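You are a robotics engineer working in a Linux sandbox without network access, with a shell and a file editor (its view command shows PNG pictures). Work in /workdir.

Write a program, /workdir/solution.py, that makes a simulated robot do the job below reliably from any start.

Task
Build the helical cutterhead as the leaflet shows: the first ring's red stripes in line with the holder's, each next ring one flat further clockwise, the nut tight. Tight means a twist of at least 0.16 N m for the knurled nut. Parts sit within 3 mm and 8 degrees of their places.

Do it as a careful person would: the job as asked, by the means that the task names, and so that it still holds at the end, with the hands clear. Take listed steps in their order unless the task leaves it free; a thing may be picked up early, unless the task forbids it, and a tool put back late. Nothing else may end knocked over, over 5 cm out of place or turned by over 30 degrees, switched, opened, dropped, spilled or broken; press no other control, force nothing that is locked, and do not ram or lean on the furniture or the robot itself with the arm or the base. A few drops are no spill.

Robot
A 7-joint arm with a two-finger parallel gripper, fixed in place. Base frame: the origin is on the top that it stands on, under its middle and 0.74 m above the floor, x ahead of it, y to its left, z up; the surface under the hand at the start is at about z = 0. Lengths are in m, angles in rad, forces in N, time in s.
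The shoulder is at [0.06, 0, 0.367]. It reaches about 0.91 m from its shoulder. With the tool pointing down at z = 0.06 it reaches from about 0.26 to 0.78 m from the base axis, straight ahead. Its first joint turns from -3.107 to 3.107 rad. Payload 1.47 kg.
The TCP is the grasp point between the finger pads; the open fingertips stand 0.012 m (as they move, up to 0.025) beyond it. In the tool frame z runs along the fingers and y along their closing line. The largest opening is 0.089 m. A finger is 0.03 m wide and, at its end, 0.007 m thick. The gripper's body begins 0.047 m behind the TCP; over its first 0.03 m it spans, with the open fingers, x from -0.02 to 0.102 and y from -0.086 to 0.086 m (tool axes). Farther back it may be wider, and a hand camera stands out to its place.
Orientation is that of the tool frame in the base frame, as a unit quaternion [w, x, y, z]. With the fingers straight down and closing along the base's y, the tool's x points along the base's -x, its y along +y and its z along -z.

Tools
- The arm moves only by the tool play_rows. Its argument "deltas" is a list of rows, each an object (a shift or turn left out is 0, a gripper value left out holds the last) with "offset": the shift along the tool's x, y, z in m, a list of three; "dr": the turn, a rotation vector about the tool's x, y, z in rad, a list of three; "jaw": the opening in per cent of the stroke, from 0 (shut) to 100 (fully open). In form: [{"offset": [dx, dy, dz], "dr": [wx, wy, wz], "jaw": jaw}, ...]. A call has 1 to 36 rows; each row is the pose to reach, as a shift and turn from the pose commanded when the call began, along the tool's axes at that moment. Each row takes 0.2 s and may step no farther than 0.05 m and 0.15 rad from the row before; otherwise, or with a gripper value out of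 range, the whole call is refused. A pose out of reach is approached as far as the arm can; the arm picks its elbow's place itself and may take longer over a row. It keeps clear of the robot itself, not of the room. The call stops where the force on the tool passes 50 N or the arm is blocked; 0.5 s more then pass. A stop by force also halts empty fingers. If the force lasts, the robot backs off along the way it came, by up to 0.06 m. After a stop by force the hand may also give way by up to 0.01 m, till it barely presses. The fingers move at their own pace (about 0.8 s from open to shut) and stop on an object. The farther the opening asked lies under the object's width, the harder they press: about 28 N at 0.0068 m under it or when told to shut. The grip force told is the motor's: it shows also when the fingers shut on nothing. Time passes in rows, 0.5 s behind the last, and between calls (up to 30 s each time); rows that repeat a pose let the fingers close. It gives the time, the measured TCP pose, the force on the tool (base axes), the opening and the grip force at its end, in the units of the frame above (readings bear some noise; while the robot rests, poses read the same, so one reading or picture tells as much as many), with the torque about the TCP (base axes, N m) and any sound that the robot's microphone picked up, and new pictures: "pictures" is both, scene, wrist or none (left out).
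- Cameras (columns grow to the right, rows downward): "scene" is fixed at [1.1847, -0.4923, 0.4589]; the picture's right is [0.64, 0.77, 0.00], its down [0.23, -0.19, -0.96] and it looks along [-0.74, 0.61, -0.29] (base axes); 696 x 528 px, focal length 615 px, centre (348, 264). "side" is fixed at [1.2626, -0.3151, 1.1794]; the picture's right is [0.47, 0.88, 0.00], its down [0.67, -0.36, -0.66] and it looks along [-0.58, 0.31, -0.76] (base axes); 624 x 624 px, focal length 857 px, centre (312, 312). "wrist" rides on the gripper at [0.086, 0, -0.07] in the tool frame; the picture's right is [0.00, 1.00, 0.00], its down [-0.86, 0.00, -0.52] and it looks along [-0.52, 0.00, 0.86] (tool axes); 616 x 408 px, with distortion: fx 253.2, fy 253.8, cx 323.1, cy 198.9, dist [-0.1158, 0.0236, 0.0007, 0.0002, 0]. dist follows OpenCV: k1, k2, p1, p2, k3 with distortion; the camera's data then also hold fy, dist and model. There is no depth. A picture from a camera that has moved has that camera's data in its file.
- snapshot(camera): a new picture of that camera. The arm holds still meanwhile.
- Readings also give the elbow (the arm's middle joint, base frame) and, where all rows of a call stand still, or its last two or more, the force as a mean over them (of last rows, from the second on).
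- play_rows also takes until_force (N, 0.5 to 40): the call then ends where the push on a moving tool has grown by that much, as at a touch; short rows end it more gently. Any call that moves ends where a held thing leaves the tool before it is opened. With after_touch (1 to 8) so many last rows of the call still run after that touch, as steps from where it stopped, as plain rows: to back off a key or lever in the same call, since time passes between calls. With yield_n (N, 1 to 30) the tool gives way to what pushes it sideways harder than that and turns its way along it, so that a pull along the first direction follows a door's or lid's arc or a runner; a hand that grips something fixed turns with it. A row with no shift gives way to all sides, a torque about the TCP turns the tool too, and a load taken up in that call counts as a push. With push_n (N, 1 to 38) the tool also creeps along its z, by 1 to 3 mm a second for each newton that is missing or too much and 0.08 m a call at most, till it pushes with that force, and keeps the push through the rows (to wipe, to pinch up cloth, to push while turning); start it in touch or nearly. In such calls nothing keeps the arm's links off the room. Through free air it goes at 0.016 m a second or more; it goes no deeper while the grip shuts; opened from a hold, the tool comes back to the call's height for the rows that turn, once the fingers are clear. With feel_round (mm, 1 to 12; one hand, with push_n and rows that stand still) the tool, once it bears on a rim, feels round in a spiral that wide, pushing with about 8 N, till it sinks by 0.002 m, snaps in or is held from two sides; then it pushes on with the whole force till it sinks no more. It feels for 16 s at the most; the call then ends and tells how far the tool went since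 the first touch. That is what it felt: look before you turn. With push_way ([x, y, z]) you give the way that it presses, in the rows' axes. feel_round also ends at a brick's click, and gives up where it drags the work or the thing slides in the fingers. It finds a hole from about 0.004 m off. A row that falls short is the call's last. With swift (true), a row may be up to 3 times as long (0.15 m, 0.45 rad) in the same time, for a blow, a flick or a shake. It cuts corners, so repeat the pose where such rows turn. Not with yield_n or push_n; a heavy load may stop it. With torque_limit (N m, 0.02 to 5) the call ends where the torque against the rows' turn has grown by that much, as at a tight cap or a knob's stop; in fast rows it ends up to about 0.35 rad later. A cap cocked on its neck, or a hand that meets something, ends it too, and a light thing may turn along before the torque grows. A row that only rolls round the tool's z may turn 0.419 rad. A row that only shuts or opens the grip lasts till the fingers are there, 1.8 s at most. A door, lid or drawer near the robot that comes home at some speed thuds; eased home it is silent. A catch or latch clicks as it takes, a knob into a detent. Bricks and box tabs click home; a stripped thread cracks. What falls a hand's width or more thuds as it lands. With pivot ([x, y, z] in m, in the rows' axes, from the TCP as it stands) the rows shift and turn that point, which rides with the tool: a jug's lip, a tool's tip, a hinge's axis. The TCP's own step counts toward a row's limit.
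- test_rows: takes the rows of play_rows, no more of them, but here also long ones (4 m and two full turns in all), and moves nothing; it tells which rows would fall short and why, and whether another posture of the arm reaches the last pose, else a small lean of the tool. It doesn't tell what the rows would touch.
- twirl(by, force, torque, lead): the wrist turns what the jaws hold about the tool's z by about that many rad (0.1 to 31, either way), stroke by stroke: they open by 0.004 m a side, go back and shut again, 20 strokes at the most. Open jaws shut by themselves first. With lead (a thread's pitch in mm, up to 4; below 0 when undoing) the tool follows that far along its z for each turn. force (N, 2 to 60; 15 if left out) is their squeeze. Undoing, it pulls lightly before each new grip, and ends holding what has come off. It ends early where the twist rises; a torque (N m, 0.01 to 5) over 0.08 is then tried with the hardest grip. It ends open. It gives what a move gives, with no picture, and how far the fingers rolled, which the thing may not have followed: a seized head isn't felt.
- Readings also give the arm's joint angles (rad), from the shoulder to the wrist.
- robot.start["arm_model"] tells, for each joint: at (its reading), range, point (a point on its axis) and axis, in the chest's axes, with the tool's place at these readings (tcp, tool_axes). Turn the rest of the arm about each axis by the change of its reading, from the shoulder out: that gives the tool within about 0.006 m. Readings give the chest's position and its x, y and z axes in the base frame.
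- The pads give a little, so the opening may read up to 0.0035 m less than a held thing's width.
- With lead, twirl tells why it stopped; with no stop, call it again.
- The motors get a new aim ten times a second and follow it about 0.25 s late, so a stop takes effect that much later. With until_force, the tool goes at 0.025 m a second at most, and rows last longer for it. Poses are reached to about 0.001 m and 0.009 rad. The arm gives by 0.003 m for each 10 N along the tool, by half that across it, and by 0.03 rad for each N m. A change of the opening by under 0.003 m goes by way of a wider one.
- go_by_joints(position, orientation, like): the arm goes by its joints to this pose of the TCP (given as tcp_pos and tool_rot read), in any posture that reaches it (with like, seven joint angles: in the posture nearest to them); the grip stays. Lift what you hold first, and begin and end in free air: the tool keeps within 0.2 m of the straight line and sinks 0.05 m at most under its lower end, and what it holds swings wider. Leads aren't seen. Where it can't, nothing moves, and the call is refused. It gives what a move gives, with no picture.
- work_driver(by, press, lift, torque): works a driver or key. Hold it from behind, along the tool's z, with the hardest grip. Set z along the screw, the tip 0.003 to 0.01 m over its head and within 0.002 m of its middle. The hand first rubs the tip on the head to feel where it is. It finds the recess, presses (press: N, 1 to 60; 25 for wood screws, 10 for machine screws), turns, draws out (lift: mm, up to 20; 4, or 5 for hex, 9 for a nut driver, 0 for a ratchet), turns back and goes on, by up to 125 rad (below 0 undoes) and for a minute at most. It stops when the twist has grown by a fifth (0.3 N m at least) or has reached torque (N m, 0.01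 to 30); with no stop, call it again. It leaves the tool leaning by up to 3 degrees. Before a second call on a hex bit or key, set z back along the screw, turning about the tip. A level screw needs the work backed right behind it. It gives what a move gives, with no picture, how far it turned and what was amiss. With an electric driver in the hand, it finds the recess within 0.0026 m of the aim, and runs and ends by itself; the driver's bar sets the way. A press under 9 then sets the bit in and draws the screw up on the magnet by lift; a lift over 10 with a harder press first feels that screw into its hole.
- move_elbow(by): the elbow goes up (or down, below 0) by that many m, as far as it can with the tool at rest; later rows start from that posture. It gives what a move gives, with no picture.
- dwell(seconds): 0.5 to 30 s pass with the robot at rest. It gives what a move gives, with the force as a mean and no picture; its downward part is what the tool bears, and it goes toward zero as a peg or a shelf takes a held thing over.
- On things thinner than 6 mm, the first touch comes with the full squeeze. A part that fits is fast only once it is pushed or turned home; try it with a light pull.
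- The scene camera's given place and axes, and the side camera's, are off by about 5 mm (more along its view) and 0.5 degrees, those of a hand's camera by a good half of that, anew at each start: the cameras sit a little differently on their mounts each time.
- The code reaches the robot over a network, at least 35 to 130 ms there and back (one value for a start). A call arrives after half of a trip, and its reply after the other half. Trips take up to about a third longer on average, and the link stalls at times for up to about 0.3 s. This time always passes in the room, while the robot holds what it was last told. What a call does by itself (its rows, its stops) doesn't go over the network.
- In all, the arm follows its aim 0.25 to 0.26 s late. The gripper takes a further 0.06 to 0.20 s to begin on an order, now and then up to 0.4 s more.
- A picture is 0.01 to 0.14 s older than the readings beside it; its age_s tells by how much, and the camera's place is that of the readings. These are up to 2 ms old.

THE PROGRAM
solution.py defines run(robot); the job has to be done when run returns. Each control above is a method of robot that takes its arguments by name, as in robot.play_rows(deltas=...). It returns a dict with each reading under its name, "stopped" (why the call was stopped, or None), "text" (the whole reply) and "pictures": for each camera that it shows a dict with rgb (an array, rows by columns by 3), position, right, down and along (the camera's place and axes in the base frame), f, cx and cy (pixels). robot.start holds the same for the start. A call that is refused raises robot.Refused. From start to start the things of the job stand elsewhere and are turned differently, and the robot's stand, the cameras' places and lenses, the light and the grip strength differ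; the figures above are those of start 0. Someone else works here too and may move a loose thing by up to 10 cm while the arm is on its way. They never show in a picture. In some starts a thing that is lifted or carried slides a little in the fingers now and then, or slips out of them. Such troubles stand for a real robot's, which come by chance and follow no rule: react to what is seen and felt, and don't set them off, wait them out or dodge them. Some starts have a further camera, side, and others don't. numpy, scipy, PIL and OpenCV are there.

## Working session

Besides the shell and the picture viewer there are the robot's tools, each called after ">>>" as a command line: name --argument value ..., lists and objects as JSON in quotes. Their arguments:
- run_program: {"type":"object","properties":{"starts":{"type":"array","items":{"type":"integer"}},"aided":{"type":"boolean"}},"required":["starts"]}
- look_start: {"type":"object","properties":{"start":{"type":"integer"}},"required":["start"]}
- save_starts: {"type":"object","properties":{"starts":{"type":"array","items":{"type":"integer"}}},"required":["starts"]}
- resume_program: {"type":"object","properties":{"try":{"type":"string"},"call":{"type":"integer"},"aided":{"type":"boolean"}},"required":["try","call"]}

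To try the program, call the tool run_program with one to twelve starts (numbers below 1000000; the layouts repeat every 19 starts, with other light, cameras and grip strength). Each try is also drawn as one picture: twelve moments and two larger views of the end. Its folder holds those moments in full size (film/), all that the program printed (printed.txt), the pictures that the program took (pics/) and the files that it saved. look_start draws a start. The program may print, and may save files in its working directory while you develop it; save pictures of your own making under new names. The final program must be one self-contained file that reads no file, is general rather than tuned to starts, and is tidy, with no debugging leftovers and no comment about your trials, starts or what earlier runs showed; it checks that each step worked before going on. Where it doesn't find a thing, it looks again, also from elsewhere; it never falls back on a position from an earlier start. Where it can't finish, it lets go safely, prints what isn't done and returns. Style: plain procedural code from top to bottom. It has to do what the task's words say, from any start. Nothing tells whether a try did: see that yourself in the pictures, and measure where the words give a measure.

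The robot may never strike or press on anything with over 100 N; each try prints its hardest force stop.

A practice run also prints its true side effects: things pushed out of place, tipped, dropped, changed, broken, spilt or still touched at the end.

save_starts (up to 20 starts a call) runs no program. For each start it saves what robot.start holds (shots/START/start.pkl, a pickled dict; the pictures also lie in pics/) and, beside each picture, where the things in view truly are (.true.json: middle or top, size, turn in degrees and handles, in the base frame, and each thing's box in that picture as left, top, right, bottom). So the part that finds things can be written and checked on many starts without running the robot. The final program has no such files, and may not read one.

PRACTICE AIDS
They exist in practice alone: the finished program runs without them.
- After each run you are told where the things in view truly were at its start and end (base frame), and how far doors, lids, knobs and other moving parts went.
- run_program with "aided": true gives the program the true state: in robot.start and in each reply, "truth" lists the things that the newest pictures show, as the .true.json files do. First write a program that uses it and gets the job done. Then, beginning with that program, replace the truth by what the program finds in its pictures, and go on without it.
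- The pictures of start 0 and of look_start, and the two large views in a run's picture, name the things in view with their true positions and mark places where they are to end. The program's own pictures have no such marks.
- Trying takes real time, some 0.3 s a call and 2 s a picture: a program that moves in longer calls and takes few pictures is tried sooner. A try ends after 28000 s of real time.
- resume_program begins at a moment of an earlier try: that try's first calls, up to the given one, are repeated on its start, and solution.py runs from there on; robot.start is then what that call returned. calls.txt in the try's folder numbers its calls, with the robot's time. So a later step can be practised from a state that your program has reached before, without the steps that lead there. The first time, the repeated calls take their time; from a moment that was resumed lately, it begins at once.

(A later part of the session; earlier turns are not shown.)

View /workdir/view/show.png

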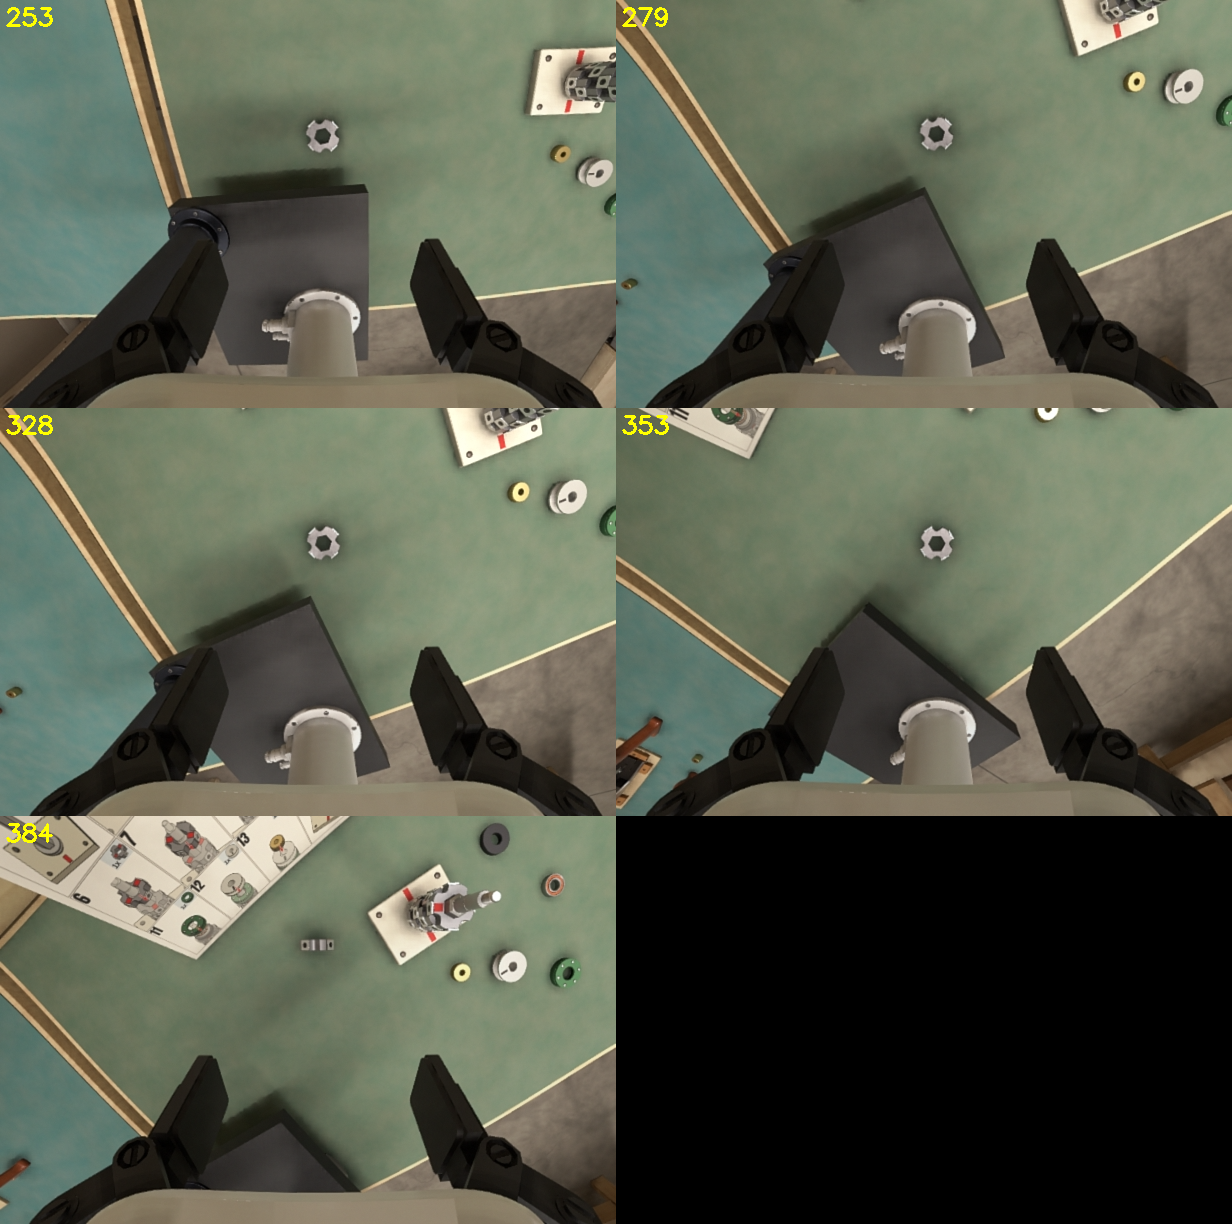

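>>> run_program --starts '[51,53,55,56,57,58,59,60,64,67,71,73]'

```text
start 51: the program ran to its end; ended at 739 s after 359 calls; force stops 0; side effects: none; picture: runs/031_start51/film.png
truly, at the start (base frame, m): cutter ring middle [0.471, 0.162, 0.008], turned -56.0 degrees; cutter ring middle [0.297, 0.311, 0.008], turned 96.0 degrees; cutter ring middle [0.113, 0.241, 0.008], turned 135.0 degrees; cutter ring middle [0.435, 0.443, 0.008], turned 150.0 degrees; cutter ring middle [0.203, 0.371, 0.008], turned 13.0 degrees; cutter ring middle [0.096, 0.533, 0.008], turned 52.0 degrees; cutter ring middle [0.251, 0.444, 0.008], turned 0.0 degrees; end collar middle [0.282, 0.187, 0.005], turned 156.0 degrees; ball bearing middle [0.703, 0.262, 0.005], turned 165.0 degrees; bearing housing middle [0.658, 0.351, 0.007], turned -124.0 degrees; drive pulley middle [0.535, 0.446, 0.012], turned -115.0 degrees; knurled nut middle [0.651, 0.465, 0.007], turned -158.0 degrees
truly, at the end (base frame, m): cutter ring middle [0.43, 0.34, 0.068], turned -120.0 degrees; cutter ring middle [0.43, 0.34, 0.053], turned 120.0 degrees; cutter ring middle [0.43, 0.34, 0.128], turned 180.0 degrees; cutter ring middle [0.43, 0.34, 0.038], turned 179.0 degrees; cutter ring middle [0.43, 0.34, 0.098], turned -60.0 degrees; cutter ring middle [0.43, 0.34, 0.113], turned 60.0 degrees; cutter ring middle [0.43, 0.34, 0.083], turned 0.0 degrees; end collar middle [0.43, 0.34, 0.14], turned 158.0 degrees; ball bearing middle [0.43, 0.34, 0.15], turned -173.0 degrees; bearing housing middle [0.43, 0.34, 0.152], turned -119.0 degrees; drive pulley middle [0.43, 0.34, 0.167], turned 0.0 degrees; knurled nut middle [0.43, 0.34, 0.186], turned -143.0 degrees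; leaflet middle [0.449, 0.619, 0.133], turned -1.0 degrees
The cutterhead is built.
real 689 s, cpu 25 s, robot 739 s, calls 359

start 53: the program ran to its end; ended at 835 s after 434 calls; force stops 0; side effects: none; picture: runs/031_start53/film.png
truly, at the start (base frame, m): cutter ring middle [0.307, 0.269, 0.008], turned 168.0 degrees; cutter ring middle [0.204, 0.257, 0.008], turned -102.0 degrees; cutter ring middle [0.078, 0.259, 0.008], turned 126.0 degrees; cutter ring middle [0.386, 0.436, 0.008], turned 121.0 degrees; cutter ring middle [0.206, 0.359, 0.008], turned 108.0 degrees; cutter ring middle [0.163, 0.453, 0.008], turned 73.0 degrees; cutter ring middle [0.257, 0.439, 0.008], turned -177.0 degrees; end collar middle [0.382, 0.171, 0.005], turned 101.0 degrees; ball bearing middle [0.561, 0.34, 0.005], turned -99.0 degrees; bearing housing middle [0.754, 0.294, 0.007], turned 14.0 degrees; drive pulley middle [0.497, 0.228, 0.012], turned 60.0 degrees; knurled nut middle [0.632, 0.348, 0.007], turned -112.0 degrees
truly, at the end (base frame, m): cutter ring middle [0.43, 0.34, 0.053], turned 120.0 degrees; cutter ring middle [0.43, 0.34, 0.098], turned -60.0 degrees; cutter ring middle [0.43, 0.34, 0.128], turned 0.0 degrees; cutter ring middle [0.43, 0.34, 0.038], turned 0.0 degrees; cutter ring middle [0.43, 0.34, 0.083], turned 0.0 degrees; cutter ring middle [0.43, 0.34, 0.113], turned 60.0 degrees; cutter ring middle [0.43, 0.34, 0.068], turned 60.0 degrees; end collar middle [0.43, 0.34, 0.14], turned 113.0 degrees; ball bearing middle [0.43, 0.34, 0.15], turned -87.0 degrees; bearing housing middle [0.43, 0.34, 0.152], turned 59.0 degrees; drive pulley middle [0.43, 0.34, 0.167], turned 0.0 degrees; knurled nut middle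 [0.43, 0.34, 0.186], turned -141.0 degrees; leaflet middle [0.476, 0.609, 0.133], turned -2.0 degrees
Setback: stopped in row 8: the held thing left the tool; the commanded pose is now the measured one.
Setback: stopped in row 16: the held thing left the tool; the commanded pose is now the measured one.
Setback: stopped in row 10: the held thing left the tool; the commanded pose is now the measured one.
The cutterhead is built.
real 709 s, cpu 33 s, robot 835 s, calls 434

start 55: the program ran to its end; ended at 763 s after 384 calls; force stops 0; side effects: none; picture: runs/031_start55/film.png
truly, at the start (base frame, m): cutter ring middle [0.41, 0.114, 0.008], turned 109.0 degrees; cutter ring middle [0.351, -0.051, 0.008], turned 51.0 degrees; cutter ring middle [0.238, -0.032, 0.008], turned 145.0 degrees; cutter ring middle [0.486, 0.252, 0.008], turned -65.0 degrees; cutter ring middle [0.325, 0.052, 0.008], turned -28.0 degrees; cutter ring middle [0.195, 0.331, 0.008], turned -115.0 degrees; cutter ring middle [0.336, 0.23, 0.008], turned 153.0 degrees; end collar middle [0.733, -0.008, 0.005], turned -142.0 degrees; ball bearing middle [0.71, 0.244, 0.005], turned 148.0 degrees; bearing housing middle [0.74, 0.106, 0.007], turned -41.0 degrees; drive pulley middle [0.877, 0.064, 0.012], turned -108.0 degrees; knurled nut middle [0.647, 0.245, 0.007], turned 22.0 degrees; leaflet middle [0.516, 0.41, 0.133], turned -1.0 degrees
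truly, at the end (base frame, m): cutter ring middle [0.53, 0.14, 0.053], turned 120.0 degrees; cutter ring middle [0.53, 0.14, 0.098], turned 120.0 degrees; cutter ring middle [0.53, 0.14, 0.128], turned -180.0 degrees; cutter ring middle [0.53, 0.14, 0.038], turned 0.0 degrees; cutter ring middle [0.53, 0.14, 0.083], turned 0.0 degrees; cutter ring middle [0.53, 0.14, 0.113], turned -120.0 degrees; cutter ring middle [0.53, 0.14, 0.068], turned 60.0 degrees; end collar middle [0.53, 0.14, 0.14], turned -120.0 degrees; ball bearing middle [0.53, 0.14, 0.15], turned 128.0 degrees; bearing housing middle [0.53, 0.139, 0.152], turned -56.0 degrees; drive pulley middle [0.53, 0.14, 0.167], turned 0.0 degrees; knurled nut middle [0.53, 0.14, 0.186], turned 19.0 degrees; leaflet middle [0.516, 0.41, 0.133], turned -1.0 degrees
Setback: stopped in row 7: the held thing left the tool; the commanded pose is now the measured one.
The cutterhead is built.
real 687 s, cpu 26 s, robot 763 s, calls 384

start 56: the program ran to its end; ended at 772 s after 413 calls; force stops 0; side effects: none; picture: runs/031_start56/film.png
truly, at the start (base frame, m): cutter ring middle [0.559, 0.06, 0.008], turned -166.0 degrees; cutter ring middle [0.357, 0.053, 0.008], turned 25.0 degrees; cutter ring middle [0.206, 0.255, 0.008], turned 156.0 degrees; cutter ring middle [0.444, 0.455, 0.008], turned -165.0 degrees; cutter ring middle [0.257, 0.337, 0.008], turned 2.0 degrees; cutter ring middle [0.12, 0.331, 0.008], turned 62.0 degrees; cutter ring middle [0.344, 0.437, 0.008], turned 180.0 degrees; end collar middle [0.675, 0.028, 0.005], turned -135.0 degrees; ball bearing middle [0.674, 0.349, 0.005], turned 144.0 degrees; bearing housing middle [0.591, 0.261, 0.007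], turned -34.0 degrees; drive pulley middle [0.737, 0.442, 0.012], turned 91.0 degrees; knurled nut middle [0.681, 0.188, 0.007], turned -150.0 degrees
truly, at the end (base frame, m): cutter ring middle [0.48, 0.34, 0.098], turned -60.0 degrees; cutter ring middle [0.48, 0.34, 0.113], turned 60.0 degrees; cutter ring middle [0.48, 0.34, 0.083], turned 180.0 degrees; cutter ring middle [0.48, 0.34, 0.038], turned 0.0 degrees; cutter ring middle [0.48, 0.34, 0.068], turned -120.0 degrees; cutter ring middle [0.48, 0.34, 0.128], turned 0.0 degrees; cutter ring middle [0.48, 0.34, 0.053], turned 120.0 degrees; end collar middle [0.48, 0.34, 0.14], turned -96.0 degrees; ball bearing middle [0.48, 0.34, 0.15], turned 133.0 degrees; bearing housing middle [0.48, 0.341, 0.152], turned 1.0 degrees; drive pulley middle [0.48, 0.34, 0.167], turned -1.0 degrees; knurled nut middle [0.48, 0.34, 0.186], turned -146.0 degrees; leaflet middle [0.487, 0.621, 0.133], turned 1.0 degrees
Setback: the cutter ring isn't where it was seen.
Setback: stopped in row 13: the held thing left the tool; the commanded pose is now the measured one.
Setback: stopped in row 2: the held thing left the tool; the commanded pose is now the measured one.
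Setback: stopped in row 8: the held thing left the tool; the commanded pose is now the measured one.
The cutterhead is built.
real 671 s, cpu 31 s, robot 772 s, calls 413

start 57: the program ran to its end; ended at 758 s after 370 calls; force stops 0; side effects: none; picture: runs/031_start57/film.png
truly, at the start (base frame, m): cutter ring middle [0.38, 0.081, 0.008], turned -29.0 degrees; cutter ring middle [0.332, 0.167, 0.008], turned -96.0 degrees; cutter ring middle [0.229, 0.101, 0.008], turned 144.0 degrees; cutter ring middle [0.52, 0.292, 0.008], turned -138.0 degrees; cutter ring middle [0.253, 0.191, 0.008], turned 3.0 degrees; cutter ring middle [0.205, 0.288, 0.008], turned 5.0 degrees; cutter ring middle [0.298, 0.272, 0.008], turned 162.0 degrees; end collar middle [0.376, 0.282, 0.005], turned -32.0 degrees; ball bearing middle [0.602, 0.108, 0.005], turned 82.0 degrees; bearing housing middle [0.468, 0.05, 0.007], turned -29.0 degrees; drive pulley middle [0.796, 0.052, 0.012], turned -35.0 degrees; knurled nut middle [0.707, 0.16, 0.007], turned 96.0 degrees
truly, at the end (base frame, m): cutter ring middle [0.48, 0.19, 0.098], turned -59.0 degrees; cutter ring middle [0.48, 0.19, 0.053], turned -60.0 degrees; cutter ring middle [0.48, 0.19, 0.128], turned -179.0 degrees; cutter ring middle [0.48, 0.19, 0.038], turned 0.0 degrees; cutter ring middle [0.48, 0.19, 0.083], turned 0.0 degrees; cutter ring middle [0.48, 0.19, 0.113], turned -119.0 degrees; cutter ring middle [0.48, 0.19, 0.068], turned -120.0 degrees; end collar middle [0.48, 0.19, 0.14], turned -46.0 degrees; ball bearing middle [0.48, 0.19, 0.15], turned 96.0 degrees; bearing housing middle [0.48, 0.19, 0.152], turned 0.0 degrees; drive pulley middle [0.48, 0.19, 0.167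], turned -1.0 degrees; knurled nut middle [0.48, 0.19, 0.186], turned 116.0 degrees; leaflet middle [0.481, 0.452, 0.133], turned 2.0 degrees
Setback: the cutter ring isn't where it was seen.
The cutterhead is built.
real 701 s, cpu 30 s, robot 758 s, calls 370

start 58: the program ran to its end; ended at 777 s after 408 calls; force stops 0; side effects: none; picture: runs/031_start58/film.png
truly, at the start (base frame, m): cutter ring middle [0.36, 0.257, 0.008], turned 65.0 degrees; cutter ring middle [0.336, 0.172, 0.008], turned 72.0 degrees; cutter ring middle [0.172, 0.235, 0.008], turned 166.0 degrees; cutter ring middle [0.332, 0.348, 0.008], turned 109.0 degrees; cutter ring middle [0.24, 0.341, 0.008], turned 11.0 degrees; cutter ring middle [0.173, 0.454, 0.008], turned -46.0 degrees; cutter ring middle [0.308, 0.437, 0.008], turned -179.0 degrees; end collar middle [0.673, 0.356, 0.005], turned 172.0 degrees; ball bearing middle [0.76, 0.257, 0.005], turned -4.0 degrees; bearing housing middle [0.489, 0.226, 0.007], turned -48.0 degrees; drive pulley middle [0.654, 0.442, 0.012], turned 152.0 degrees; knurled nut middle [0.771, 0.377, 0.007], turned 107.0 degrees
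truly, at the end (base frame, m): cutter ring middle [0.48, 0.34, 0.068], turned 60.0 degrees; cutter ring middle [0.48, 0.34, 0.083], turned 0.0 degrees; cutter ring middle [0.48, 0.34, 0.128], turned 180.0 degrees; cutter ring middle [0.48, 0.34, 0.038], turned 180.0 degrees; cutter ring middle [0.48, 0.34, 0.098], turned -60.0 degrees; cutter ring middle [0.48, 0.34, 0.113], turned -120.0 degrees; cutter ring middle [0.48, 0.34, 0.053], turned -60.0 degrees; end collar middle [0.48, 0.34, 0.14], turned -179.0 degrees; ball bearing middle [0.48, 0.34, 0.15], turned 15.0 degrees; bearing housing middle [0.48, 0.34, 0.152], turned -60.0 degrees; drive pulley middle [0.48, 0.34, 0.167], turned 0.0 degrees; knurled nut middle [0.48, 0.34, 0.186], turned 121.0 degrees; leaflet middle [0.504, 0.599, 0.133], turned -1.0 degrees
Setback: a finger met something beside the cutter ring.
The cutterhead is built.
real 668 s, cpu 31 s, robot 777 s, calls 408

start 59: the program ran to its end; ended at 917 s after 555 calls; force stops 0; side effects: none; picture: runs/031_start59/film.png
truly, at the start (base frame, m): cutter ring middle [0.677, -0.289, 0.008], turned -99.0 degrees; cutter ring middle [0.585, -0.322, 0.008], turned -173.0 degrees; cutter ring middle [0.742, -0.428, 0.008], turned -93.0 degrees; cutter ring middle [0.375, -0.384, 0.008], turned 36.0 degrees; cutter ring middle [0.65, -0.458, 0.008], turned 140.0 degrees; cutter ring middle [0.58, -0.625, 0.008], turned -154.0 degrees; cutter ring middle [0.468, -0.48, 0.008], turned -42.0 degrees; end collar middle [0.299, -0.095, 0.005], turned -156.0 degrees; ball bearing middle [0.533, -0.086, 0.005], turned 139.0 degrees; bearing housing middle [0.362, 0.083, 0.007], turned 133.0 degrees; drive pulley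 middle [0.302, -0.262, 0.012], turned -52.0 degrees; knurled nut middle [0.209, -0.07, 0.007], turned -175.0 degrees
truly, at the end (base frame, m): cutter ring middle [0.445, -0.29, 0.083], turned -45.0 degrees; cutter ring middle [0.446, -0.29, 0.053], turned 75.0 degrees; cutter ring middle [0.445, -0.29, 0.113], turned -165.0 degrees; cutter ring middle [0.446, -0.29, 0.038], turned 135.0 degrees; cutter ring middle [0.445, -0.29, 0.098], turned 75.0 degrees; cutter ring middle [0.445, -0.29, 0.128], turned 135.0 degrees; cutter ring middle [0.446, -0.29, 0.068], turned 15.0 degrees; end collar middle [0.445, -0.29, 0.14], turned -172.0 degrees; ball bearing middle [0.446, -0.29, 0.15], turned 113.0 degrees; bearing housing middle [0.445, -0.29, 0.152], turned 73.0 degrees; drive pulley middle [0.445, -0.29, 0.167], turned 135.0 degrees; knurled nut middle [0.445, -0.29, 0.186], turned 176.0 degrees; leaflet middle [0.166, -0.406, 0.133], turned 136.0 degrees
Setback: the fingers didn't close on the cutter ring.
The cutterhead is built.
real 743 s, cpu 28 s, robot 917 s, calls 555

start 60: the program ran to its end; ended at 796 s after 417 calls; force stops 0; side effects: none; picture: runs/031_start60/film.png
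truly, at the start (base frame, m): cutter ring middle [0.084, -0.351, 0.008], turned 2.0 degrees; cutter ring middle [0.103, -0.171, 0.008], turned 1.0 degrees; cutter ring middle [0.189, -0.003, 0.008], turned 28.0 degrees; cutter ring middle [0.192, -0.193, 0.008], turned -169.0 degrees; cutter ring middle [0.169, -0.093, 0.008], turned -63.0 degrees; cutter ring middle [0.376, -0.041, 0.008], turned 103.0 degrees; cutter ring middle [0.315, -0.209, 0.008], turned 142.0 degrees; end collar middle [0.239, -0.601, 0.005], turned 78.0 degrees; ball bearing middle [0.106, -0.485, 0.005], turned -1.0 degrees; bearing housing middle [0.32, -0.475, 0.007], turned 30.0 degrees; drive pulley middle [0.162, -0.311, 0.012], turned -24.0 degrees; knurled nut middle [0.196, -0.701, 0.007], turned 146.0 degrees
truly, at the end (base frame, m): cutter ring middle [0.24, -0.33, 0.068], turned -31.0 degrees; cutter ring middle [0.24, -0.33, 0.098], turned 30.0 degrees; cutter ring middle [0.24, -0.33, 0.128], turned -90.0 degrees; cutter ring middle [0.24, -0.33, 0.053], turned -150.0 degrees; cutter ring middle [0.24, -0.33, 0.113], turned 150.0 degrees; cutter ring middle [0.24, -0.33, 0.083], turned 90.0 degrees; cutter ring middle [0.24, -0.33, 0.038], turned 90.0 degrees; end collar middle [0.24, -0.33, 0.14], turned 87.0 degrees; ball bearing middle [0.24, -0.33, 0.15], turned 17.0 degrees; bearing housing middle [0.24, -0.33, 0.152], turned 30.0 degrees; drive pulley middle [0.24, -0.33, 0.167], turned -89.0 degrees; knurled nut middle [0.24, -0.33, 0.186], turned 165.0 degrees; leaflet middle [0.508, -0.353, 0.133], turned -92.0 degrees
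The cutterhead is built.
real 721 s, cpu 28 s, robot 796 s, calls 417

start 64: the program ran to its end; ended at 888 s after 493 calls; force stops 0; side effects: none; picture: runs/031_start64/film.png
truly, at the start (base frame, m): cutter ring middle [0.588, 0.166, 0.008], turned 73.0 degrees; cutter ring middle [0.369, 0.06, 0.008], turned 63.0 degrees; cutter ring middle [0.166, 0.199, 0.008], turned 123.0 degrees; cutter ring middle [0.344, 0.236, 0.008], turned -95.0 degrees; cutter ring middle [0.284, 0.122, 0.008], turned -12.0 degrees; cutter ring middle [0.144, 0.329, 0.008], turned -93.0 degrees; cutter ring middle [0.244, 0.284, 0.008], turned 179.0 degrees; end collar middle [0.713, 0.126, 0.005], turned -36.0 degrees; ball bearing middle [0.455, 0.067, 0.005], turned 105.0 degrees; bearing housing middle [0.653, 0.333, 0.007], turned -45.0 degrees; drive pulley middle [0.764, 0.332, 0.012], turned -163.0 degrees; knurled nut middle [0.54, 0.359, 0.007], turned 29.0 degrees
truly, at the end (base frame, m): cutter ring middle [0.48, 0.24, 0.038], turned 180.0 degrees; cutter ring middle [0.48, 0.24, 0.068], turned 60.0 degrees; cutter ring middle [0.48, 0.24, 0.128], turned 180.0 degrees; cutter ring middle [0.48, 0.24, 0.053], turned 120.0 degrees; cutter ring middle [0.48, 0.24, 0.083], turned -1.0 degrees; cutter ring middle [0.48, 0.24, 0.113], turned -120.0 degrees; cutter ring middle [0.48, 0.24, 0.098], turned 120.0 degrees; end collar middle [0.48, 0.24, 0.14], turned -15.0 degrees; ball bearing middle [0.48, 0.24, 0.15], turned 123.0 degrees; bearing housing middle [0.481, 0.24, 0.152], turned -61.0 degrees; drive pulley middle [0.48, 0.24, 0.167], turned -1.0 degrees; knurled nut middle [0.48, 0.24, 0.186], turned 108.0 degrees; leaflet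 middle [0.492, 0.511, 0.133], turned 2.0 degrees
Setback: stopped in row 2: the held thing left the tool; the commanded pose is now the measured one.
Setback: stopped in row 3: the held thing left the tool; the commanded pose is now the measured one.
Setback: stopped in row 8: the held thing left the tool; the commanded pose is now the measured one.
Setback: the fingers didn't close on the cutter ring.
Setback: stopped in row 4: the held thing left the tool; the commanded pose is now the measured one.
Setback: stopped in row 3: the held thing left the tool; the commanded pose is now the measured one.
Setback: stopped in row 3: the held thing left the tool; the commanded pose is now the measured one.
The cutterhead is built.
real 736 s, cpu 39 s, robot 888 s, calls 493

start 67: the program ran to its end; ended at 696 s after 342 calls; force stops 0; side effects: none; picture: runs/031_start67/film.png
truly, at the start (base frame, m): cutter ring middle [0.351, 0.202, 0.008], turned 63.0 degrees; cutter ring middle [0.261, 0.262, 0.008], turned 79.0 degrees; cutter ring middle [0.164, 0.223, 0.008], turned 117.0 degrees; cutter ring middle [0.365, 0.344, 0.008], turned 4.0 degrees; cutter ring middle [0.288, 0.35, 0.008], turned -18.0 degrees; cutter ring middle [0.118, 0.347, 0.008], turned 20.0 degrees; cutter ring middle [0.354, 0.445, 0.008], turned 90.0 degrees; end collar middle [0.643, 0.371, 0.005], turned 117.0 degrees; ball bearing middle [0.7, 0.259, 0.005], turned -28.0 degrees; bearing housing middle [0.665, 0.112, 0.007], turned 107.0 degrees; drive pulley middle [0.57, 0.188, 0.012], turned -91.0 degrees; knurled nut middle [0.497, 0.224, 0.007], turned -121.0 degrees
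truly, at the end (base frame, m): cutter ring middle [0.48, 0.34, 0.068], turned 60.0 degrees; cutter ring middle [0.48, 0.34, 0.098], turned 120.0 degrees; cutter ring middle [0.48, 0.34, 0.128], turned 180.0 degrees; cutter ring middle [0.48, 0.34, 0.038], turned -180.0 degrees; cutter ring middle [0.48, 0.34, 0.083], turned 0.0 degrees; cutter ring middle [0.48, 0.34, 0.113], turned -120.0 degrees; cutter ring middle [0.48, 0.34, 0.053], turned -60.0 degrees; end collar middle [0.48, 0.34, 0.14], turned 127.0 degrees; ball bearing middle [0.48, 0.34, 0.15], turned -9.0 degrees; bearing housing middle [0.481, 0.34, 0.152], turned 121.0 degrees; drive pulley middle [0.48, 0.34, 0.167], turned 0.0 degrees; knurled nut middle [0.48, 0.34, 0.186], turned -113.0 degrees; leaflet middle [0.355, 0.602, 0.133], turned 5.0 degrees
Setback: the cutter ring isn't where it was seen.
The cutterhead is built.
real 591 s, cpu 29 s, robot 696 s, calls 342

start 71: the program ran to its end; ended at 976 s after 569 calls; force stops 0; side effects: none; picture: runs/031_start71/film.png
truly, at the start (base frame, m): cutter ring middle [0.468, 0.146, 0.008], turned -62.0 degrees; cutter ring middle [0.486, 0.266, 0.008], turned -34.0 degrees; cutter ring middle [0.747, 0.27, 0.008], turned 0.0 degrees; cutter ring middle [0.617, -0.015, 0.008], turned -103.0 degrees; cutter ring middle [0.677, 0.171, 0.008], turned -127.0 degrees; cutter ring middle [0.818, 0.053, 0.008], turned 43.0 degrees; cutter ring middle [0.712, 0.091, 0.008], turned 92.0 degrees; end collar middle [0.27, 0.037, 0.005], turned 109.0 degrees; ball bearing middle [0.334, 0.143, 0.005], turned -76.0 degrees; bearing housing middle [0.258, -0.264, 0.007], turned -111.0 degrees; drive pulley middle [0.352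, -0.008, 0.012], turned -85.0 degrees; knurled nut middle [0.346, -0.143, 0.007], turned -145.0 degrees
truly, at the end (base frame, m): cutter ring middle [0.502, 0.022, 0.053], turned -15.0 degrees; cutter ring middle [0.502, 0.021, 0.098], turned -15.0 degrees; cutter ring middle [0.747, 0.27, 0.008], turned 0.0 degrees; cutter ring middle [0.502, 0.021, 0.038], turned -133.0 degrees; cutter ring middle [0.502, 0.021, 0.083], turned -135.0 degrees; cutter ring middle [0.826, -0.029, 0.008], turned 43.0 degrees; cutter ring middle [0.502, 0.021, 0.068], turned 105.0 degrees; end collar middle [0.27, 0.037, 0.005], turned 109.0 degrees; ball bearing middle [0.334, 0.143, 0.005], turned -76.0 degrees; bearing housing middle [0.258, -0.264, 0.007], turned -111.0 degrees; drive pulley middle [0.352, -0.008, 0.012], turned -85.0 degrees; knurled nut middle [0.346, -0.143, 0.007], turned -145.0 degrees; leaflet middle [0.646, -0.205, 0.133], turned -137.0 degrees
Setback: the cutter ring isn't where it was seen.
Setback: the cutter ring can't be reached.
Setback: the fingers didn't close on the cutter ring.
Setback: the cutter ring can't be reached.
Setback: the cutter ring can't be reached.
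Setback: the fingers didn't close on the cutter ring.
Setback: the cutter ring can't be reached.
Setback: the cutter ring can't be reached.
Setback: the fingers didn't close on the cutter ring.
Setback: the cutter ring can't be reached.
Setback: the cutter ring can't be reached.
Setback: the fingers didn't close on the cutter ring.
Setback: the cutter ring can't be reached.
Setback: the cutter ring can't be reached.
Setback: the fingers didn't close on the cutter ring.
Setback: the cutter ring can't be reached.
Stopped: the cutter ring couldn't be fitted. Not done: cutter ring, cutter ring, end collar, ball bearing, bea
real 789 s, cpu 120 s, robot 976 s, calls 569

start 73: the program ran to its end; ended at 725 s after 359 calls; force stops 0; side effects: none; picture: runs/031_start73/film.png
truly, at the start (base frame, m): cutter ring middle [0.344, 0.159, 0.008], turned -53.0 degrees; cutter ring middle [0.315, 0.034, 0.008], turned 69.0 degrees; cutter ring middle [0.156, 0.108, 0.008], turned 162.0 degrees; cutter ring middle [0.551, 0.292, 0.008], turned -57.0 degrees; cutter ring middle [0.252, 0.161, 0.008], turned -11.0 degrees; cutter ring middle [0.178, 0.339, 0.008], turned -99.0 degrees; cutter ring middle [0.337, 0.289, 0.008], turned 178.0 degrees; end collar middle [0.434, 0.277, 0.005], turned 48.0 degrees; ball bearing middle [0.618, 0.018, 0.005], turned 45.0 degrees; bearing housing middle [0.673, 0.238, 0.007], turned -103.0 degrees; drive pulley middle [0.756, 0.105, 0.012], turned 120.0 degrees; knurled nut middle [0.597, 0.174, 0.007], turned -50.0 degrees
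truly, at the end (base frame, m): cutter ring middle [0.48, 0.19, 0.053], turned -60.0 degrees; cutter ring middle [0.48, 0.19, 0.083], turned -180.0 degrees; cutter ring middle [0.48, 0.19, 0.128], turned -180.0 degrees; cutter ring middle [0.48, 0.19, 0.038], turned 0.0 degrees; cutter ring middle [0.48, 0.19, 0.098], turned -60.0 degrees; cutter ring middle [0.48, 0.19, 0.113], turned -120.0 degrees; cutter ring middle [0.48, 0.19, 0.068], turned -120.0 degrees; end collar middle [0.48, 0.19, 0.14], turned 172.0 degrees; ball bearing middle [0.48, 0.19, 0.15], turned 69.0 degrees; bearing housing middle [0.48, 0.19, 0.152], turned -121.0 degrees; drive pulley middle [0.48, 0.19, 0.167], turned -1.0 degrees; knurled nut middle [0.48, 0.19, 0.186], turned -45.0 degrees; leaflet middle [0.476, 0.457, 0.133], turned 3.0 degrees
The cutterhead is built.
real 646 s, cpu 26 s, robot 724 s, calls 359
```

```bash
cd /workdir && ls runs | tail -14 | tr '\n' ' ' && echo && grep -v "elbow\|out of reach\|track" runs/031_start71/dev.txt | cut -c1-260 | sed -n 1,95p
```

```text
030_start52 030_start54 031_start51 031_start53 031_start55 031_start56 031_start57 031_start58 031_start59 031_start60 031_start64 031_start67 031_start71 031_start73 
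[13 27s] calibrated 27 0.09 F [ 0.3  0.2 -0.5] w 0.0889
[13 27s] leaflet 0.87 F [ 0.3  0.2 -0.5] w 0.0889
[28 56s] calibrated 52 0.16 F [ 0.   0.9 -0.5] w 0.0889
[28 56s] bench holder [502.2  21.1   0.5] 225.0 eye [-2.   2.5 -2.2] leaflet [ 54.9 169.2  -0.2] 12
[30 70s] hover cutter ring [617.2 -14.9   0.5] yaw -104 score 1.00 tl 0 rel -0.00 lean 0.26 
[34 77s] pre cutter ring [617.3 -15.    0.5] yaw -103 score 0.99 tl 0 rel 1.36 lean 0.00 
[38 83s] grip cutter ring [617.8 -15.8   0.5] yaw -103 score 0.94 tl 0 rel 1.37 lean 0.00 
[43 90s] held cutter ring [502.6  21.1 217.2] yaw -135 score 0.87 tl 0 rel 0.74 lean 0.00 
[46 96s] down 0.0975 0.0005 F [ 1.  -0.7 -2.2] w 0.0523
[50 100s] seat cutter ring [502.2  21.1  28. ] yaw -135 score 0.96 tl 0 rel 0.74 lean 0.00 
[52 103s] hover cutter ring [468.4 146.2   0.5] yaw 118 score 1.00 tl 0 rel 0.00 lean 0.26 
[56 108s] pre cutter ring [468.4 146.3   0.5] yaw 117 score 1.00 tl 0 rel 0.14 lean 0.00 
[60 114s] grip cutter ring [467.9 146.1   0.5] yaw 117 score 0.97 tl 0 rel 0.13 lean 0.00 
[65 121s] held cutter ring [502.7  20.2 215.8] yaw 165 score 0.86 tl 0 rel 1.26 lean 0.00 
[68 127s] down 0.0815 0.0002 F [ 1.1  0.3 -1.6] w 0.0522
[72 133s] seat cutter ring [502.2  21.1  45.9] yaw 165 score 0.95 tl 0 rel -0.31 lean 0.00 
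[74 136s] hover cutter ring [712.6  91.2   0.5] yaw 92 score 1.00 tl 0 rel -0.00 lean 0.26 
[78 142s] pre cutter ring [712.5  91.2   0.5] yaw 92 score 1.00 tl 0 rel -0.11 lean 0.00 
[82 148s] grip cutter ring [711.8  91.1   0.5] yaw 92 score 0.98 tl 0 rel -0.10 lean 0.00 
[87 156s] held cutter ring [503.7  22.2 216.8] yaw 105 score 0.93 tl 0 rel 0.22 lean 0.00 
[90 162s] down 0.0636 -0.0005 F [ 1.6  0.7 -1.8] w 0.0520
[94 168s] seat cutter ring [502.2  21.1  59.7] yaw 105 score 0.95 tl 0 rel -1.36 lean 0.00 
[96 173s] hover cutter ring [677.  170.9   0.5] yaw -127 score 1.00 tl 0 rel 0.00 lean 0.26 
[100 179s] pre cutter ring [676.3 171.    0.5] yaw -127 score 0.99 tl 0 rel 0.66 lean 0.00 
[104 185s] grip cutter ring [675.5 171.    0.5] yaw -127 score 0.93 tl 0 rel 0.66 lean 0.00 
[109 192s] held cutter ring [500.6  21.1 216.9] yaw -135 score 0.89 tl 0 rel 0.74 lean 0.00 
[114 201s] press 0.0011 push [-0.6 -0.   0.1] F [-0.3 -0.3 -0.9] w 0.0521
[116 203s] down 0.0486 -0.0011 F [-0.7  0.5 -2. ] w 0.0521
[120 207s] seat cutter ring [502.2  21.1  75.3] yaw 46 score 0.93 tl 0 rel 0.74 lean 0.00 
[122 210s] hover cutter ring [485.7 266.4   0.5] yaw 146 score 1.00 tl 0 rel 0.00 lean 0.26 
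[126 215s] pre cutter ring [485.6 266.4   0.5] yaw 146 score 0.99 tl 0 rel 0.43 lean 0.00 
[130 221s] grip cutter ring [485.5 265.9   0.5] yaw 146 score 0.96 tl 0 rel 0.42 lean 0.00 
[135 228s] held cutter ring [500.7  23.7 214.8] yaw 165 score 0.89 tl 0 rel 1.26 lean 0.00 
[138 234s] down 0.0365 0.0007 F [ 0.4  0.4 -1.1] w 0.0521
[142 241s] seat cutter ring [502.2  21.1  90.4] yaw -16 score 0.96 tl 0 rel -0.31 lean 0.00 
[144 244s] hover cutter ring [818.2  53.3   0.5] yaw -138 score 1.00 tl 0 rel -0.00 lean 0.52 
[148 250s] pre F [ 0.5 -1.4 -0.6] w 0.0635
Setback: the cutter ring isn't where it was seen.
[148 250s] setback F [ 0.5 -1.4 -0.6] w 0.0635
[155 258s] hover cutter ring [826.4 -29.1   0.5] yaw -138 score 0.98 tl 0 rel -0.00 lean 0.53 
Setback: the cutter ring can't be reached.
[155 258s] setback F [ 0.5 -0.7 -0.9] w 0.0883
[168 277s] looked [826.4 -29.1   0. ] [] F [ 0.2  0.1 -0.7] w 0.0883
[183 305s] looked [555.2  31.7   0. ] [] F [ 0.3 -0.2  0.4] w 0.0883
[199 335s] looked [512.8  74.1   0. ] [] F [-0.1  0.3 -0.1] w 0.0883
[208 351s] looked [491.6 -32.    0. ] [np.float64(0.62)] F [ 0.  -0.1 -0.8] w 0.0883
[216 366s] looked [449.2  10.5   0. ] [np.float64(0.62), np.float64(0.72)] F [-0.1 -0.6  0. ] w 0.0883
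[216 366s] stray cutter ring [479.9  42.7  47.6] yaw 135 score 0.72 tl 87 rel 0.00 lean 0.26 
Setback: the fingers didn't close on the cutter ring.
[222 380s] setback F [-4.8  9.  -0.1] w 0.0000
[230 392s] hover cutter ring [826.2 -29.1   0.5] yaw -138 score 0.98 tl 0 rel 0.00 lean 0.53 
Setback: the cutter ring can't be reached.
[230 392s] setback F [ 0.2 -0.3  0.9] w 0.0888
[237 399s] hover cutter ring [826.  -28.6   0.5] yaw -138 score 0.97 tl 0 rel 0.00 lean 0.53 
Setback: the cutter ring can't be reached.
[237 399s] setback F [ 0.4 -0.9  0.1] w 0.0888
[250 416s] looked [826.  -28.6   0. ] [] F [ 0.9 -0.3  0.6] w 0.0888
[264 443s] looked [555.2  31.7   0. ] [np.float64(0.67)] F [-0.7  0.1 -1.1] w 0.0888
[264 443s] stray cutter ring [538.5  -7.1  38.3] yaw -45 score 0.67 tl 96 rel 0.00 lean 0.26 
Setback: the fingers didn't close on the cutter ring.
[269 456s] setback F [-3.  -7.9  0.6] w 0.0381
[276 466s] hover cutter ring [826.5 -29.2   0.5] yaw -137 score 0.98 tl 0 rel -0.00 lean 0.53 
Setback: the cutter ring can't be reached.
[276 466s] setback F [-0.2  0.1  0.9] w 0.0883
[283 473s] hover cutter ring [826.3 -29.1   0.5] yaw -138 score 0.97 tl 0 rel 0.00 lean 0.53 
Setback: the cutter ring can't be reached.
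[283 473s] setback F [-0.5  0.  -0.4] w 0.0882
[296 492s] looked [826.3 -29.1   0. ] [] F [ 0.7 -0.3  0.7] w 0.0885
[311 520s] looked [555.2  31.7   0. ] [] F [-0.2  0.3 -0.2] w 0.0888
[326 552s] looked [512.8  74.1   0. ] [] F [0.8 0.8 0.2] w 0.0885
[335 569s] looked [491.6 -32.    0. ] [np.float64(0.62)] F [-0.6  0.   0.7] w 0.0883
[344 583s] looked [449.2  10.5   0. ] [np.float64(0.62), np.float64(0.71)] F [0.  0.5 0.1] w 0.0884
[344 583s] stray cutter ring [480.4  43.2  48.6] yaw 135 score 0.71 tl 87 rel 0.00 lean 0.26 
Setback: the fingers didn't close on the cutter ring.
[350 596s] setback F [-2.  10.6  0.5] w 0.0003
[357 606s] hover cutter ring [826.1 -29.    0.5] yaw -138 score 0.96 tl 0 rel 0.00 lean 0.53 
Setback: the cutter ring can't be reached.
[357 606s] setback F [1.1 0.7 0.1] w 0.0885
[364 613s] hover cutter ring [826.1 -29.    0.5] yaw -138 score 0.97 tl 0 rel 0.00 lean 0.53 
Setback: the cutter ring can't be reached.
[364 613s] setback F [-0.8  0.5  0.1] w 0.0885
[377 631s] looked [826.1 -29.    0. ] [] F [-0.3  0.4  0.5] w 0.0885
[392 659s] looked [555.2  31.7   0. ] [] F [ 0.3  0.  -0.4] w 0.0885
[407 688s] looked [512.8  74.1   0. ] [] F [ 0.4 -0.1  0.5] w 0.0885
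[416 704s] looked [491.6 -32.    0. ] [np.float64(0.62)] F [-0.5 -0.7 -1.3] w 0.0885
[425 719s] looked [449.2  10.5   0. ] [np.float64(0.62), np.float64(0.64)] F [ 0.5 -0.2 -0.1] w 0.0885
[434 735s] looked [113.3 -20.    0. ] [np.float64(0.62), np.float64(0.64)] F [-0.7 -0.1  0.3] w 0.0885
[434 735s] stray cutter ring [453.9 -42.8  22.9] yaw -135 score 0.64 tl 93 rel -0.00 lean -0.32 
Setback: the fingers didn't close on the cutter ring.
[440 749s] setback F [-0.1  0.2  0.4] w 0.0000
[448 761s] hover cutter ring [826.3 -28.8   0.5] yaw -137 score 0.96 tl 0 rel 0.00 lean 0.54 
Setback: the cutter ring can't be reached.
[448 761s] setback F [0.3 0.  0.1] w 0.0888
[455 768s] hover cutter ring [826.  -29.1   0.5] yaw -137 score 0.98 tl 0 rel 0.00 lean 0.53 
Setback: the cutter ring can't be reached.
```

View /workdir/runs/031_start71/film.png

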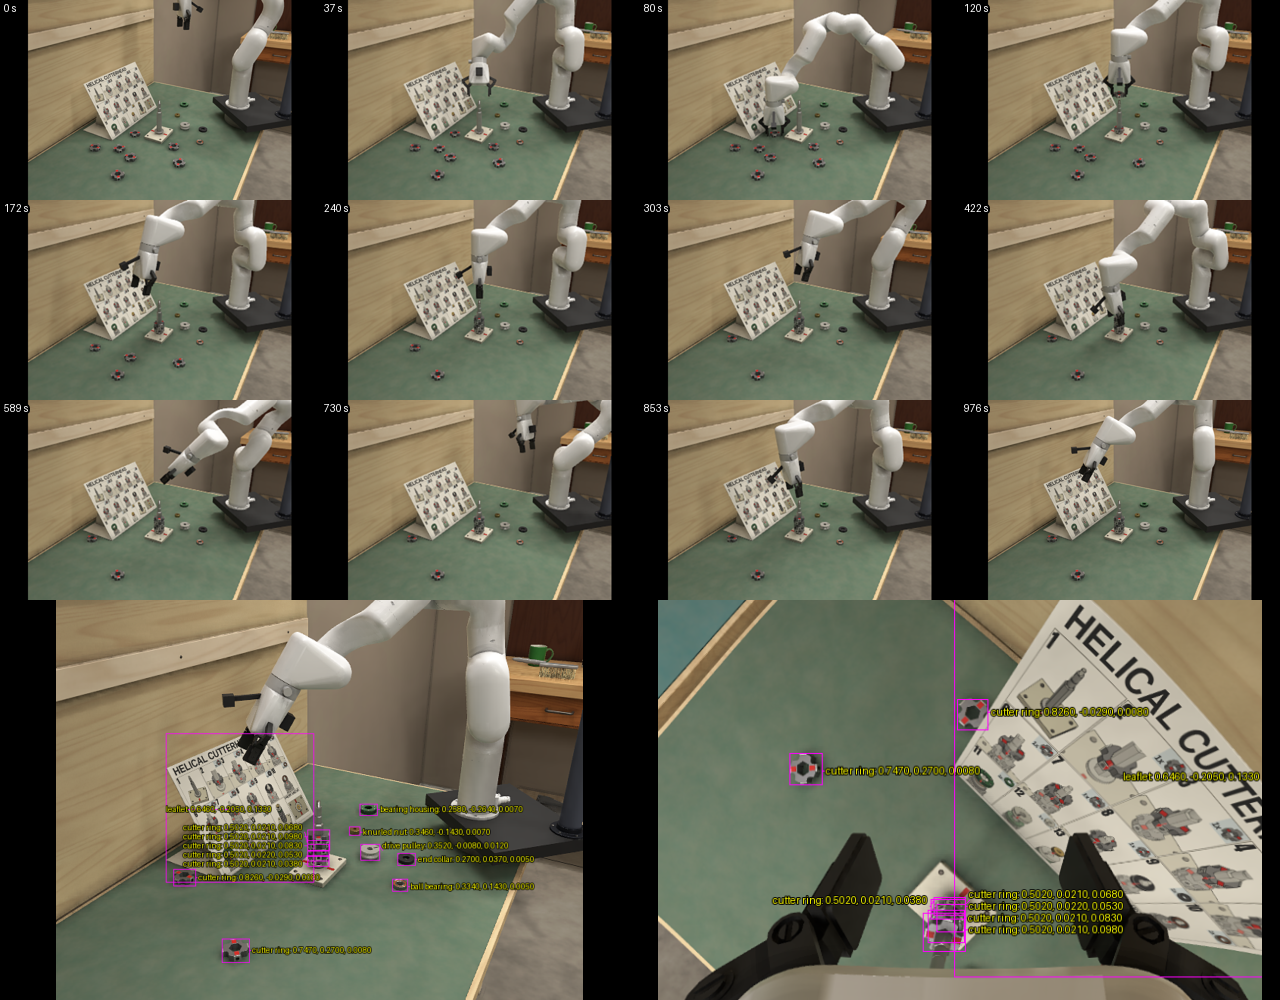

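```bash
cd /workdir && cat dev/t27.py; echo ------; cat dev/load.py; echo ------; cat dev/t33.py; echo -----; cat dev/ed.py; echo ----; cat dev/exp2.py
```

```text
exec(open('/workdir/dev/t25.py').read().split("if __name__")[0])
from multiprocessing import Pool
if len(sys.argv)>3: exec(open(sys.argv[3]).read())
vars(job).update(TR[sys.argv[1]]); job.things=[]
kind={k.split()[-1]:k for k in SIZES}[sys.argv[2]]
job.stack={RING:0.12,COLLAR:0.135,BEARING:0.145,HOUSING:0.155,PULLEY:0.158,NUT:0.179}[kind]
def cell(a):
    x,y=a; p=on_holder(np.array([x,y,0])); R=SIZES[kind].radius
    if room_distance(p+cylinder(R,0.01),[])<0: return ' '
    t=SimpleNamespace(kind=kind,place=p,axes=spin(0.3))
    return '.' if square_grips(t) else '+' if leaning_grips(t) else 'p' if 'nudges' in globals() and nudges(t) else 'X'
xs=np.arange(-0.13,0.131,0.01); ys=np.arange(0.16,-0.111,-0.01)
with Pool(2) as P: out=P.map(cell,[(x,y) for y in ys for x in xs],8)
for i,y in enumerate(ys): print('%4.0f'%(y*1000),' '.join(out[i*len(xs):(i+1)*len(xs)]))
print(out.count('X'))
------
import sys,glob,pickle,time; sys.path.insert(0,'/workdir/dev')
for _f in sorted(glob.glob('/workdir/src/*.py')): exec(compile(open(_f).read(),_f,'exec'))
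from mont import mont; from truth import things
np.set_printoptions(precision=4,suppress=True,linewidth=200)
def setup(start):
    q=start['tool_rot']; R=Rotation.from_quat([*q[1:],q[0]]).as_matrix()
    job.drawn_eye_axes=R.T@camera_axes(start['pictures']['wrist']); job.eye=EYE; job.eye_axes=job.drawn_eye_axes
def start_of(s):
    d=pickle.load(open(f'/workdir/shots/{s}/start.pkl','rb')); setup(d); return d
def bgr(c): return np.clip(c,0,255).astype(np.uint8)[:,:,::-1].copy()
------
# every layout: which parts have grips, and the whole round of moves on the kinematic stand-in
exec(open('/workdir/dev/fake.py').read())
TR=pickle.load(open('/workdir/dev/tracks2.pkl','rb'))
KEY={int(k.split('start')[1])%19:k for k in sorted(TR) if TR[k]['leaflet'] is not None}
def one(s):
    scene(KEY[s]); reset(); out=[]
    job.things=[SimpleNamespace(kind=t['name'],place=np.array(t['centre'])*[1,1,0],axes=spin(math.radians(t['yaw'])),score=1) for t in things(s) if t['name'] in SIZES]
    n=len(job.things); job.stack=0.03
    for step in STEPS:
        if not known(step.kind): out.append('missing '+step.kind); continue
        th=choose(step.kind); what=''
        try:
            look_at(th.place); pose=come_over(square_grips(th),0.06)
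            if pose is None: pose=come_over(leaning_grips(th),0.06); out.append('%s r%.2f %s'%(step.kind[-6:],apart(th.place,SHOULDER),'NONE' if pose is None else 'lean %.2f'%pose[4]))
            if pose is not None: lower(pose,8); move(above(pose))
            travel(hand_pose(job.holder+up(0.22),bearing_of(job.holder)))
        except Setback as e: out.append('SETBACK %s'%e); reset()
        job.things=[t for t in job.things if t is not th]; job.stack=step.seat+SIZES[step.kind].height
    return '%d n=%d maxY %.2f calls %d elbows %d %s'%(s,n,job.robot.maxY,job.robot.calls,job.robot.elbows,out)
if __name__=='__main__':
    from multiprocessing import Pool
    with Pool(2) as P: print('\n'.join(P.map(one,range(19))))
-----
def sub(f,a,b):
    f='/workdir/'+f; s=open(f).read(); assert s.count(a)==1,(f,a,s.count(a)); open(f,'w').write(s.replace(a,b))
def between(f,a,b,new):
    f='/workdir/'+f; s=open(f).read(); assert s.count(a)==1,(f,a,s.count(a)); i=s.index(a); j=s.index(b,i+1) if b else len(s); open(f,'w').write(s[:i]+new+s[j:])
----


# ---- experiment: parts are set down where no grip fits
def mount(step):
    if step.kind not in (NUT, COLLAR, PULLEY): return
    global free_spots
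    kind = step.kind; R = SIZES[kind].radius; real = free_spots; done = 0
    cand = [on_holder(np.array([x, y, 0.0])) for x, y in [(0.02, 0.049 + R), (-0.03, 0.049 + R), (0.066 + R, 0), (-0.066 - R, 0), (0, -0.049 - R)]]
    cand.insert(1, job.leaflet + (job.holder - job.leaflet) @ unit(job.leaflet_yaw) * unit(job.leaflet_yaw) - (R + 0.006) * unit(job.leaflet_yaw + math.pi / 2))
    for target in cand:
        if done == 2: break
        job.stack = 0.179; t = SimpleNamespace(kind=kind, place=target, axes=np.eye(3))
        if any(apart(o.place, target) < 0.07 for o in job.things if o.kind != kind): continue
        job.stack = 0.03; job.misses = 0; done += 1
        try:
            fetch(kind)
            poses = feasible(job.held, [setting_pose(target, h, 0.0) for h in np.arange(0, 6.28, math.pi / 18) + job.holder_yaw])
            pose = come_over(poses, None)
            if pose is None: _p('cannot set', kind); put_down(0.0); look_at(job.tcp); done -= 1; continue
            lower(pose[2] - 0.004, 4); let_go(); move(raised(pose, HOVER)); job.trouble = target
            _p('SET', kind, (target - job.holder) @ spin(job.holder_yaw) * 1000)
            job.stack = 0.179; job.misses = 0; look_at(target)
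            g = (globals()['square_grips'], globals()['leaning_grips'], globals()['righting_grips'])
            near = lambda f: (lambda th: [] if apart(th.place, target) < 0.012 else f(th))
            globals().update(square_grips=near(g[0]), leaning_grips=near(g[1]), righting_grips=near(g[2]))
            for attempt in range(4):
                try:
                    fetch(kind); _p('FETCHED', kind, 'attempt', attempt); put_down(0.0); look_at(job.tcp); break
                except Setback as s:
                    _p('setback', s); recover(step)
            globals().update(square_grips=g[0], leaning_grips=g[1], righting_grips=g[2])
        except Setback as s:
            _p('exp setback', s); recover(step)
```

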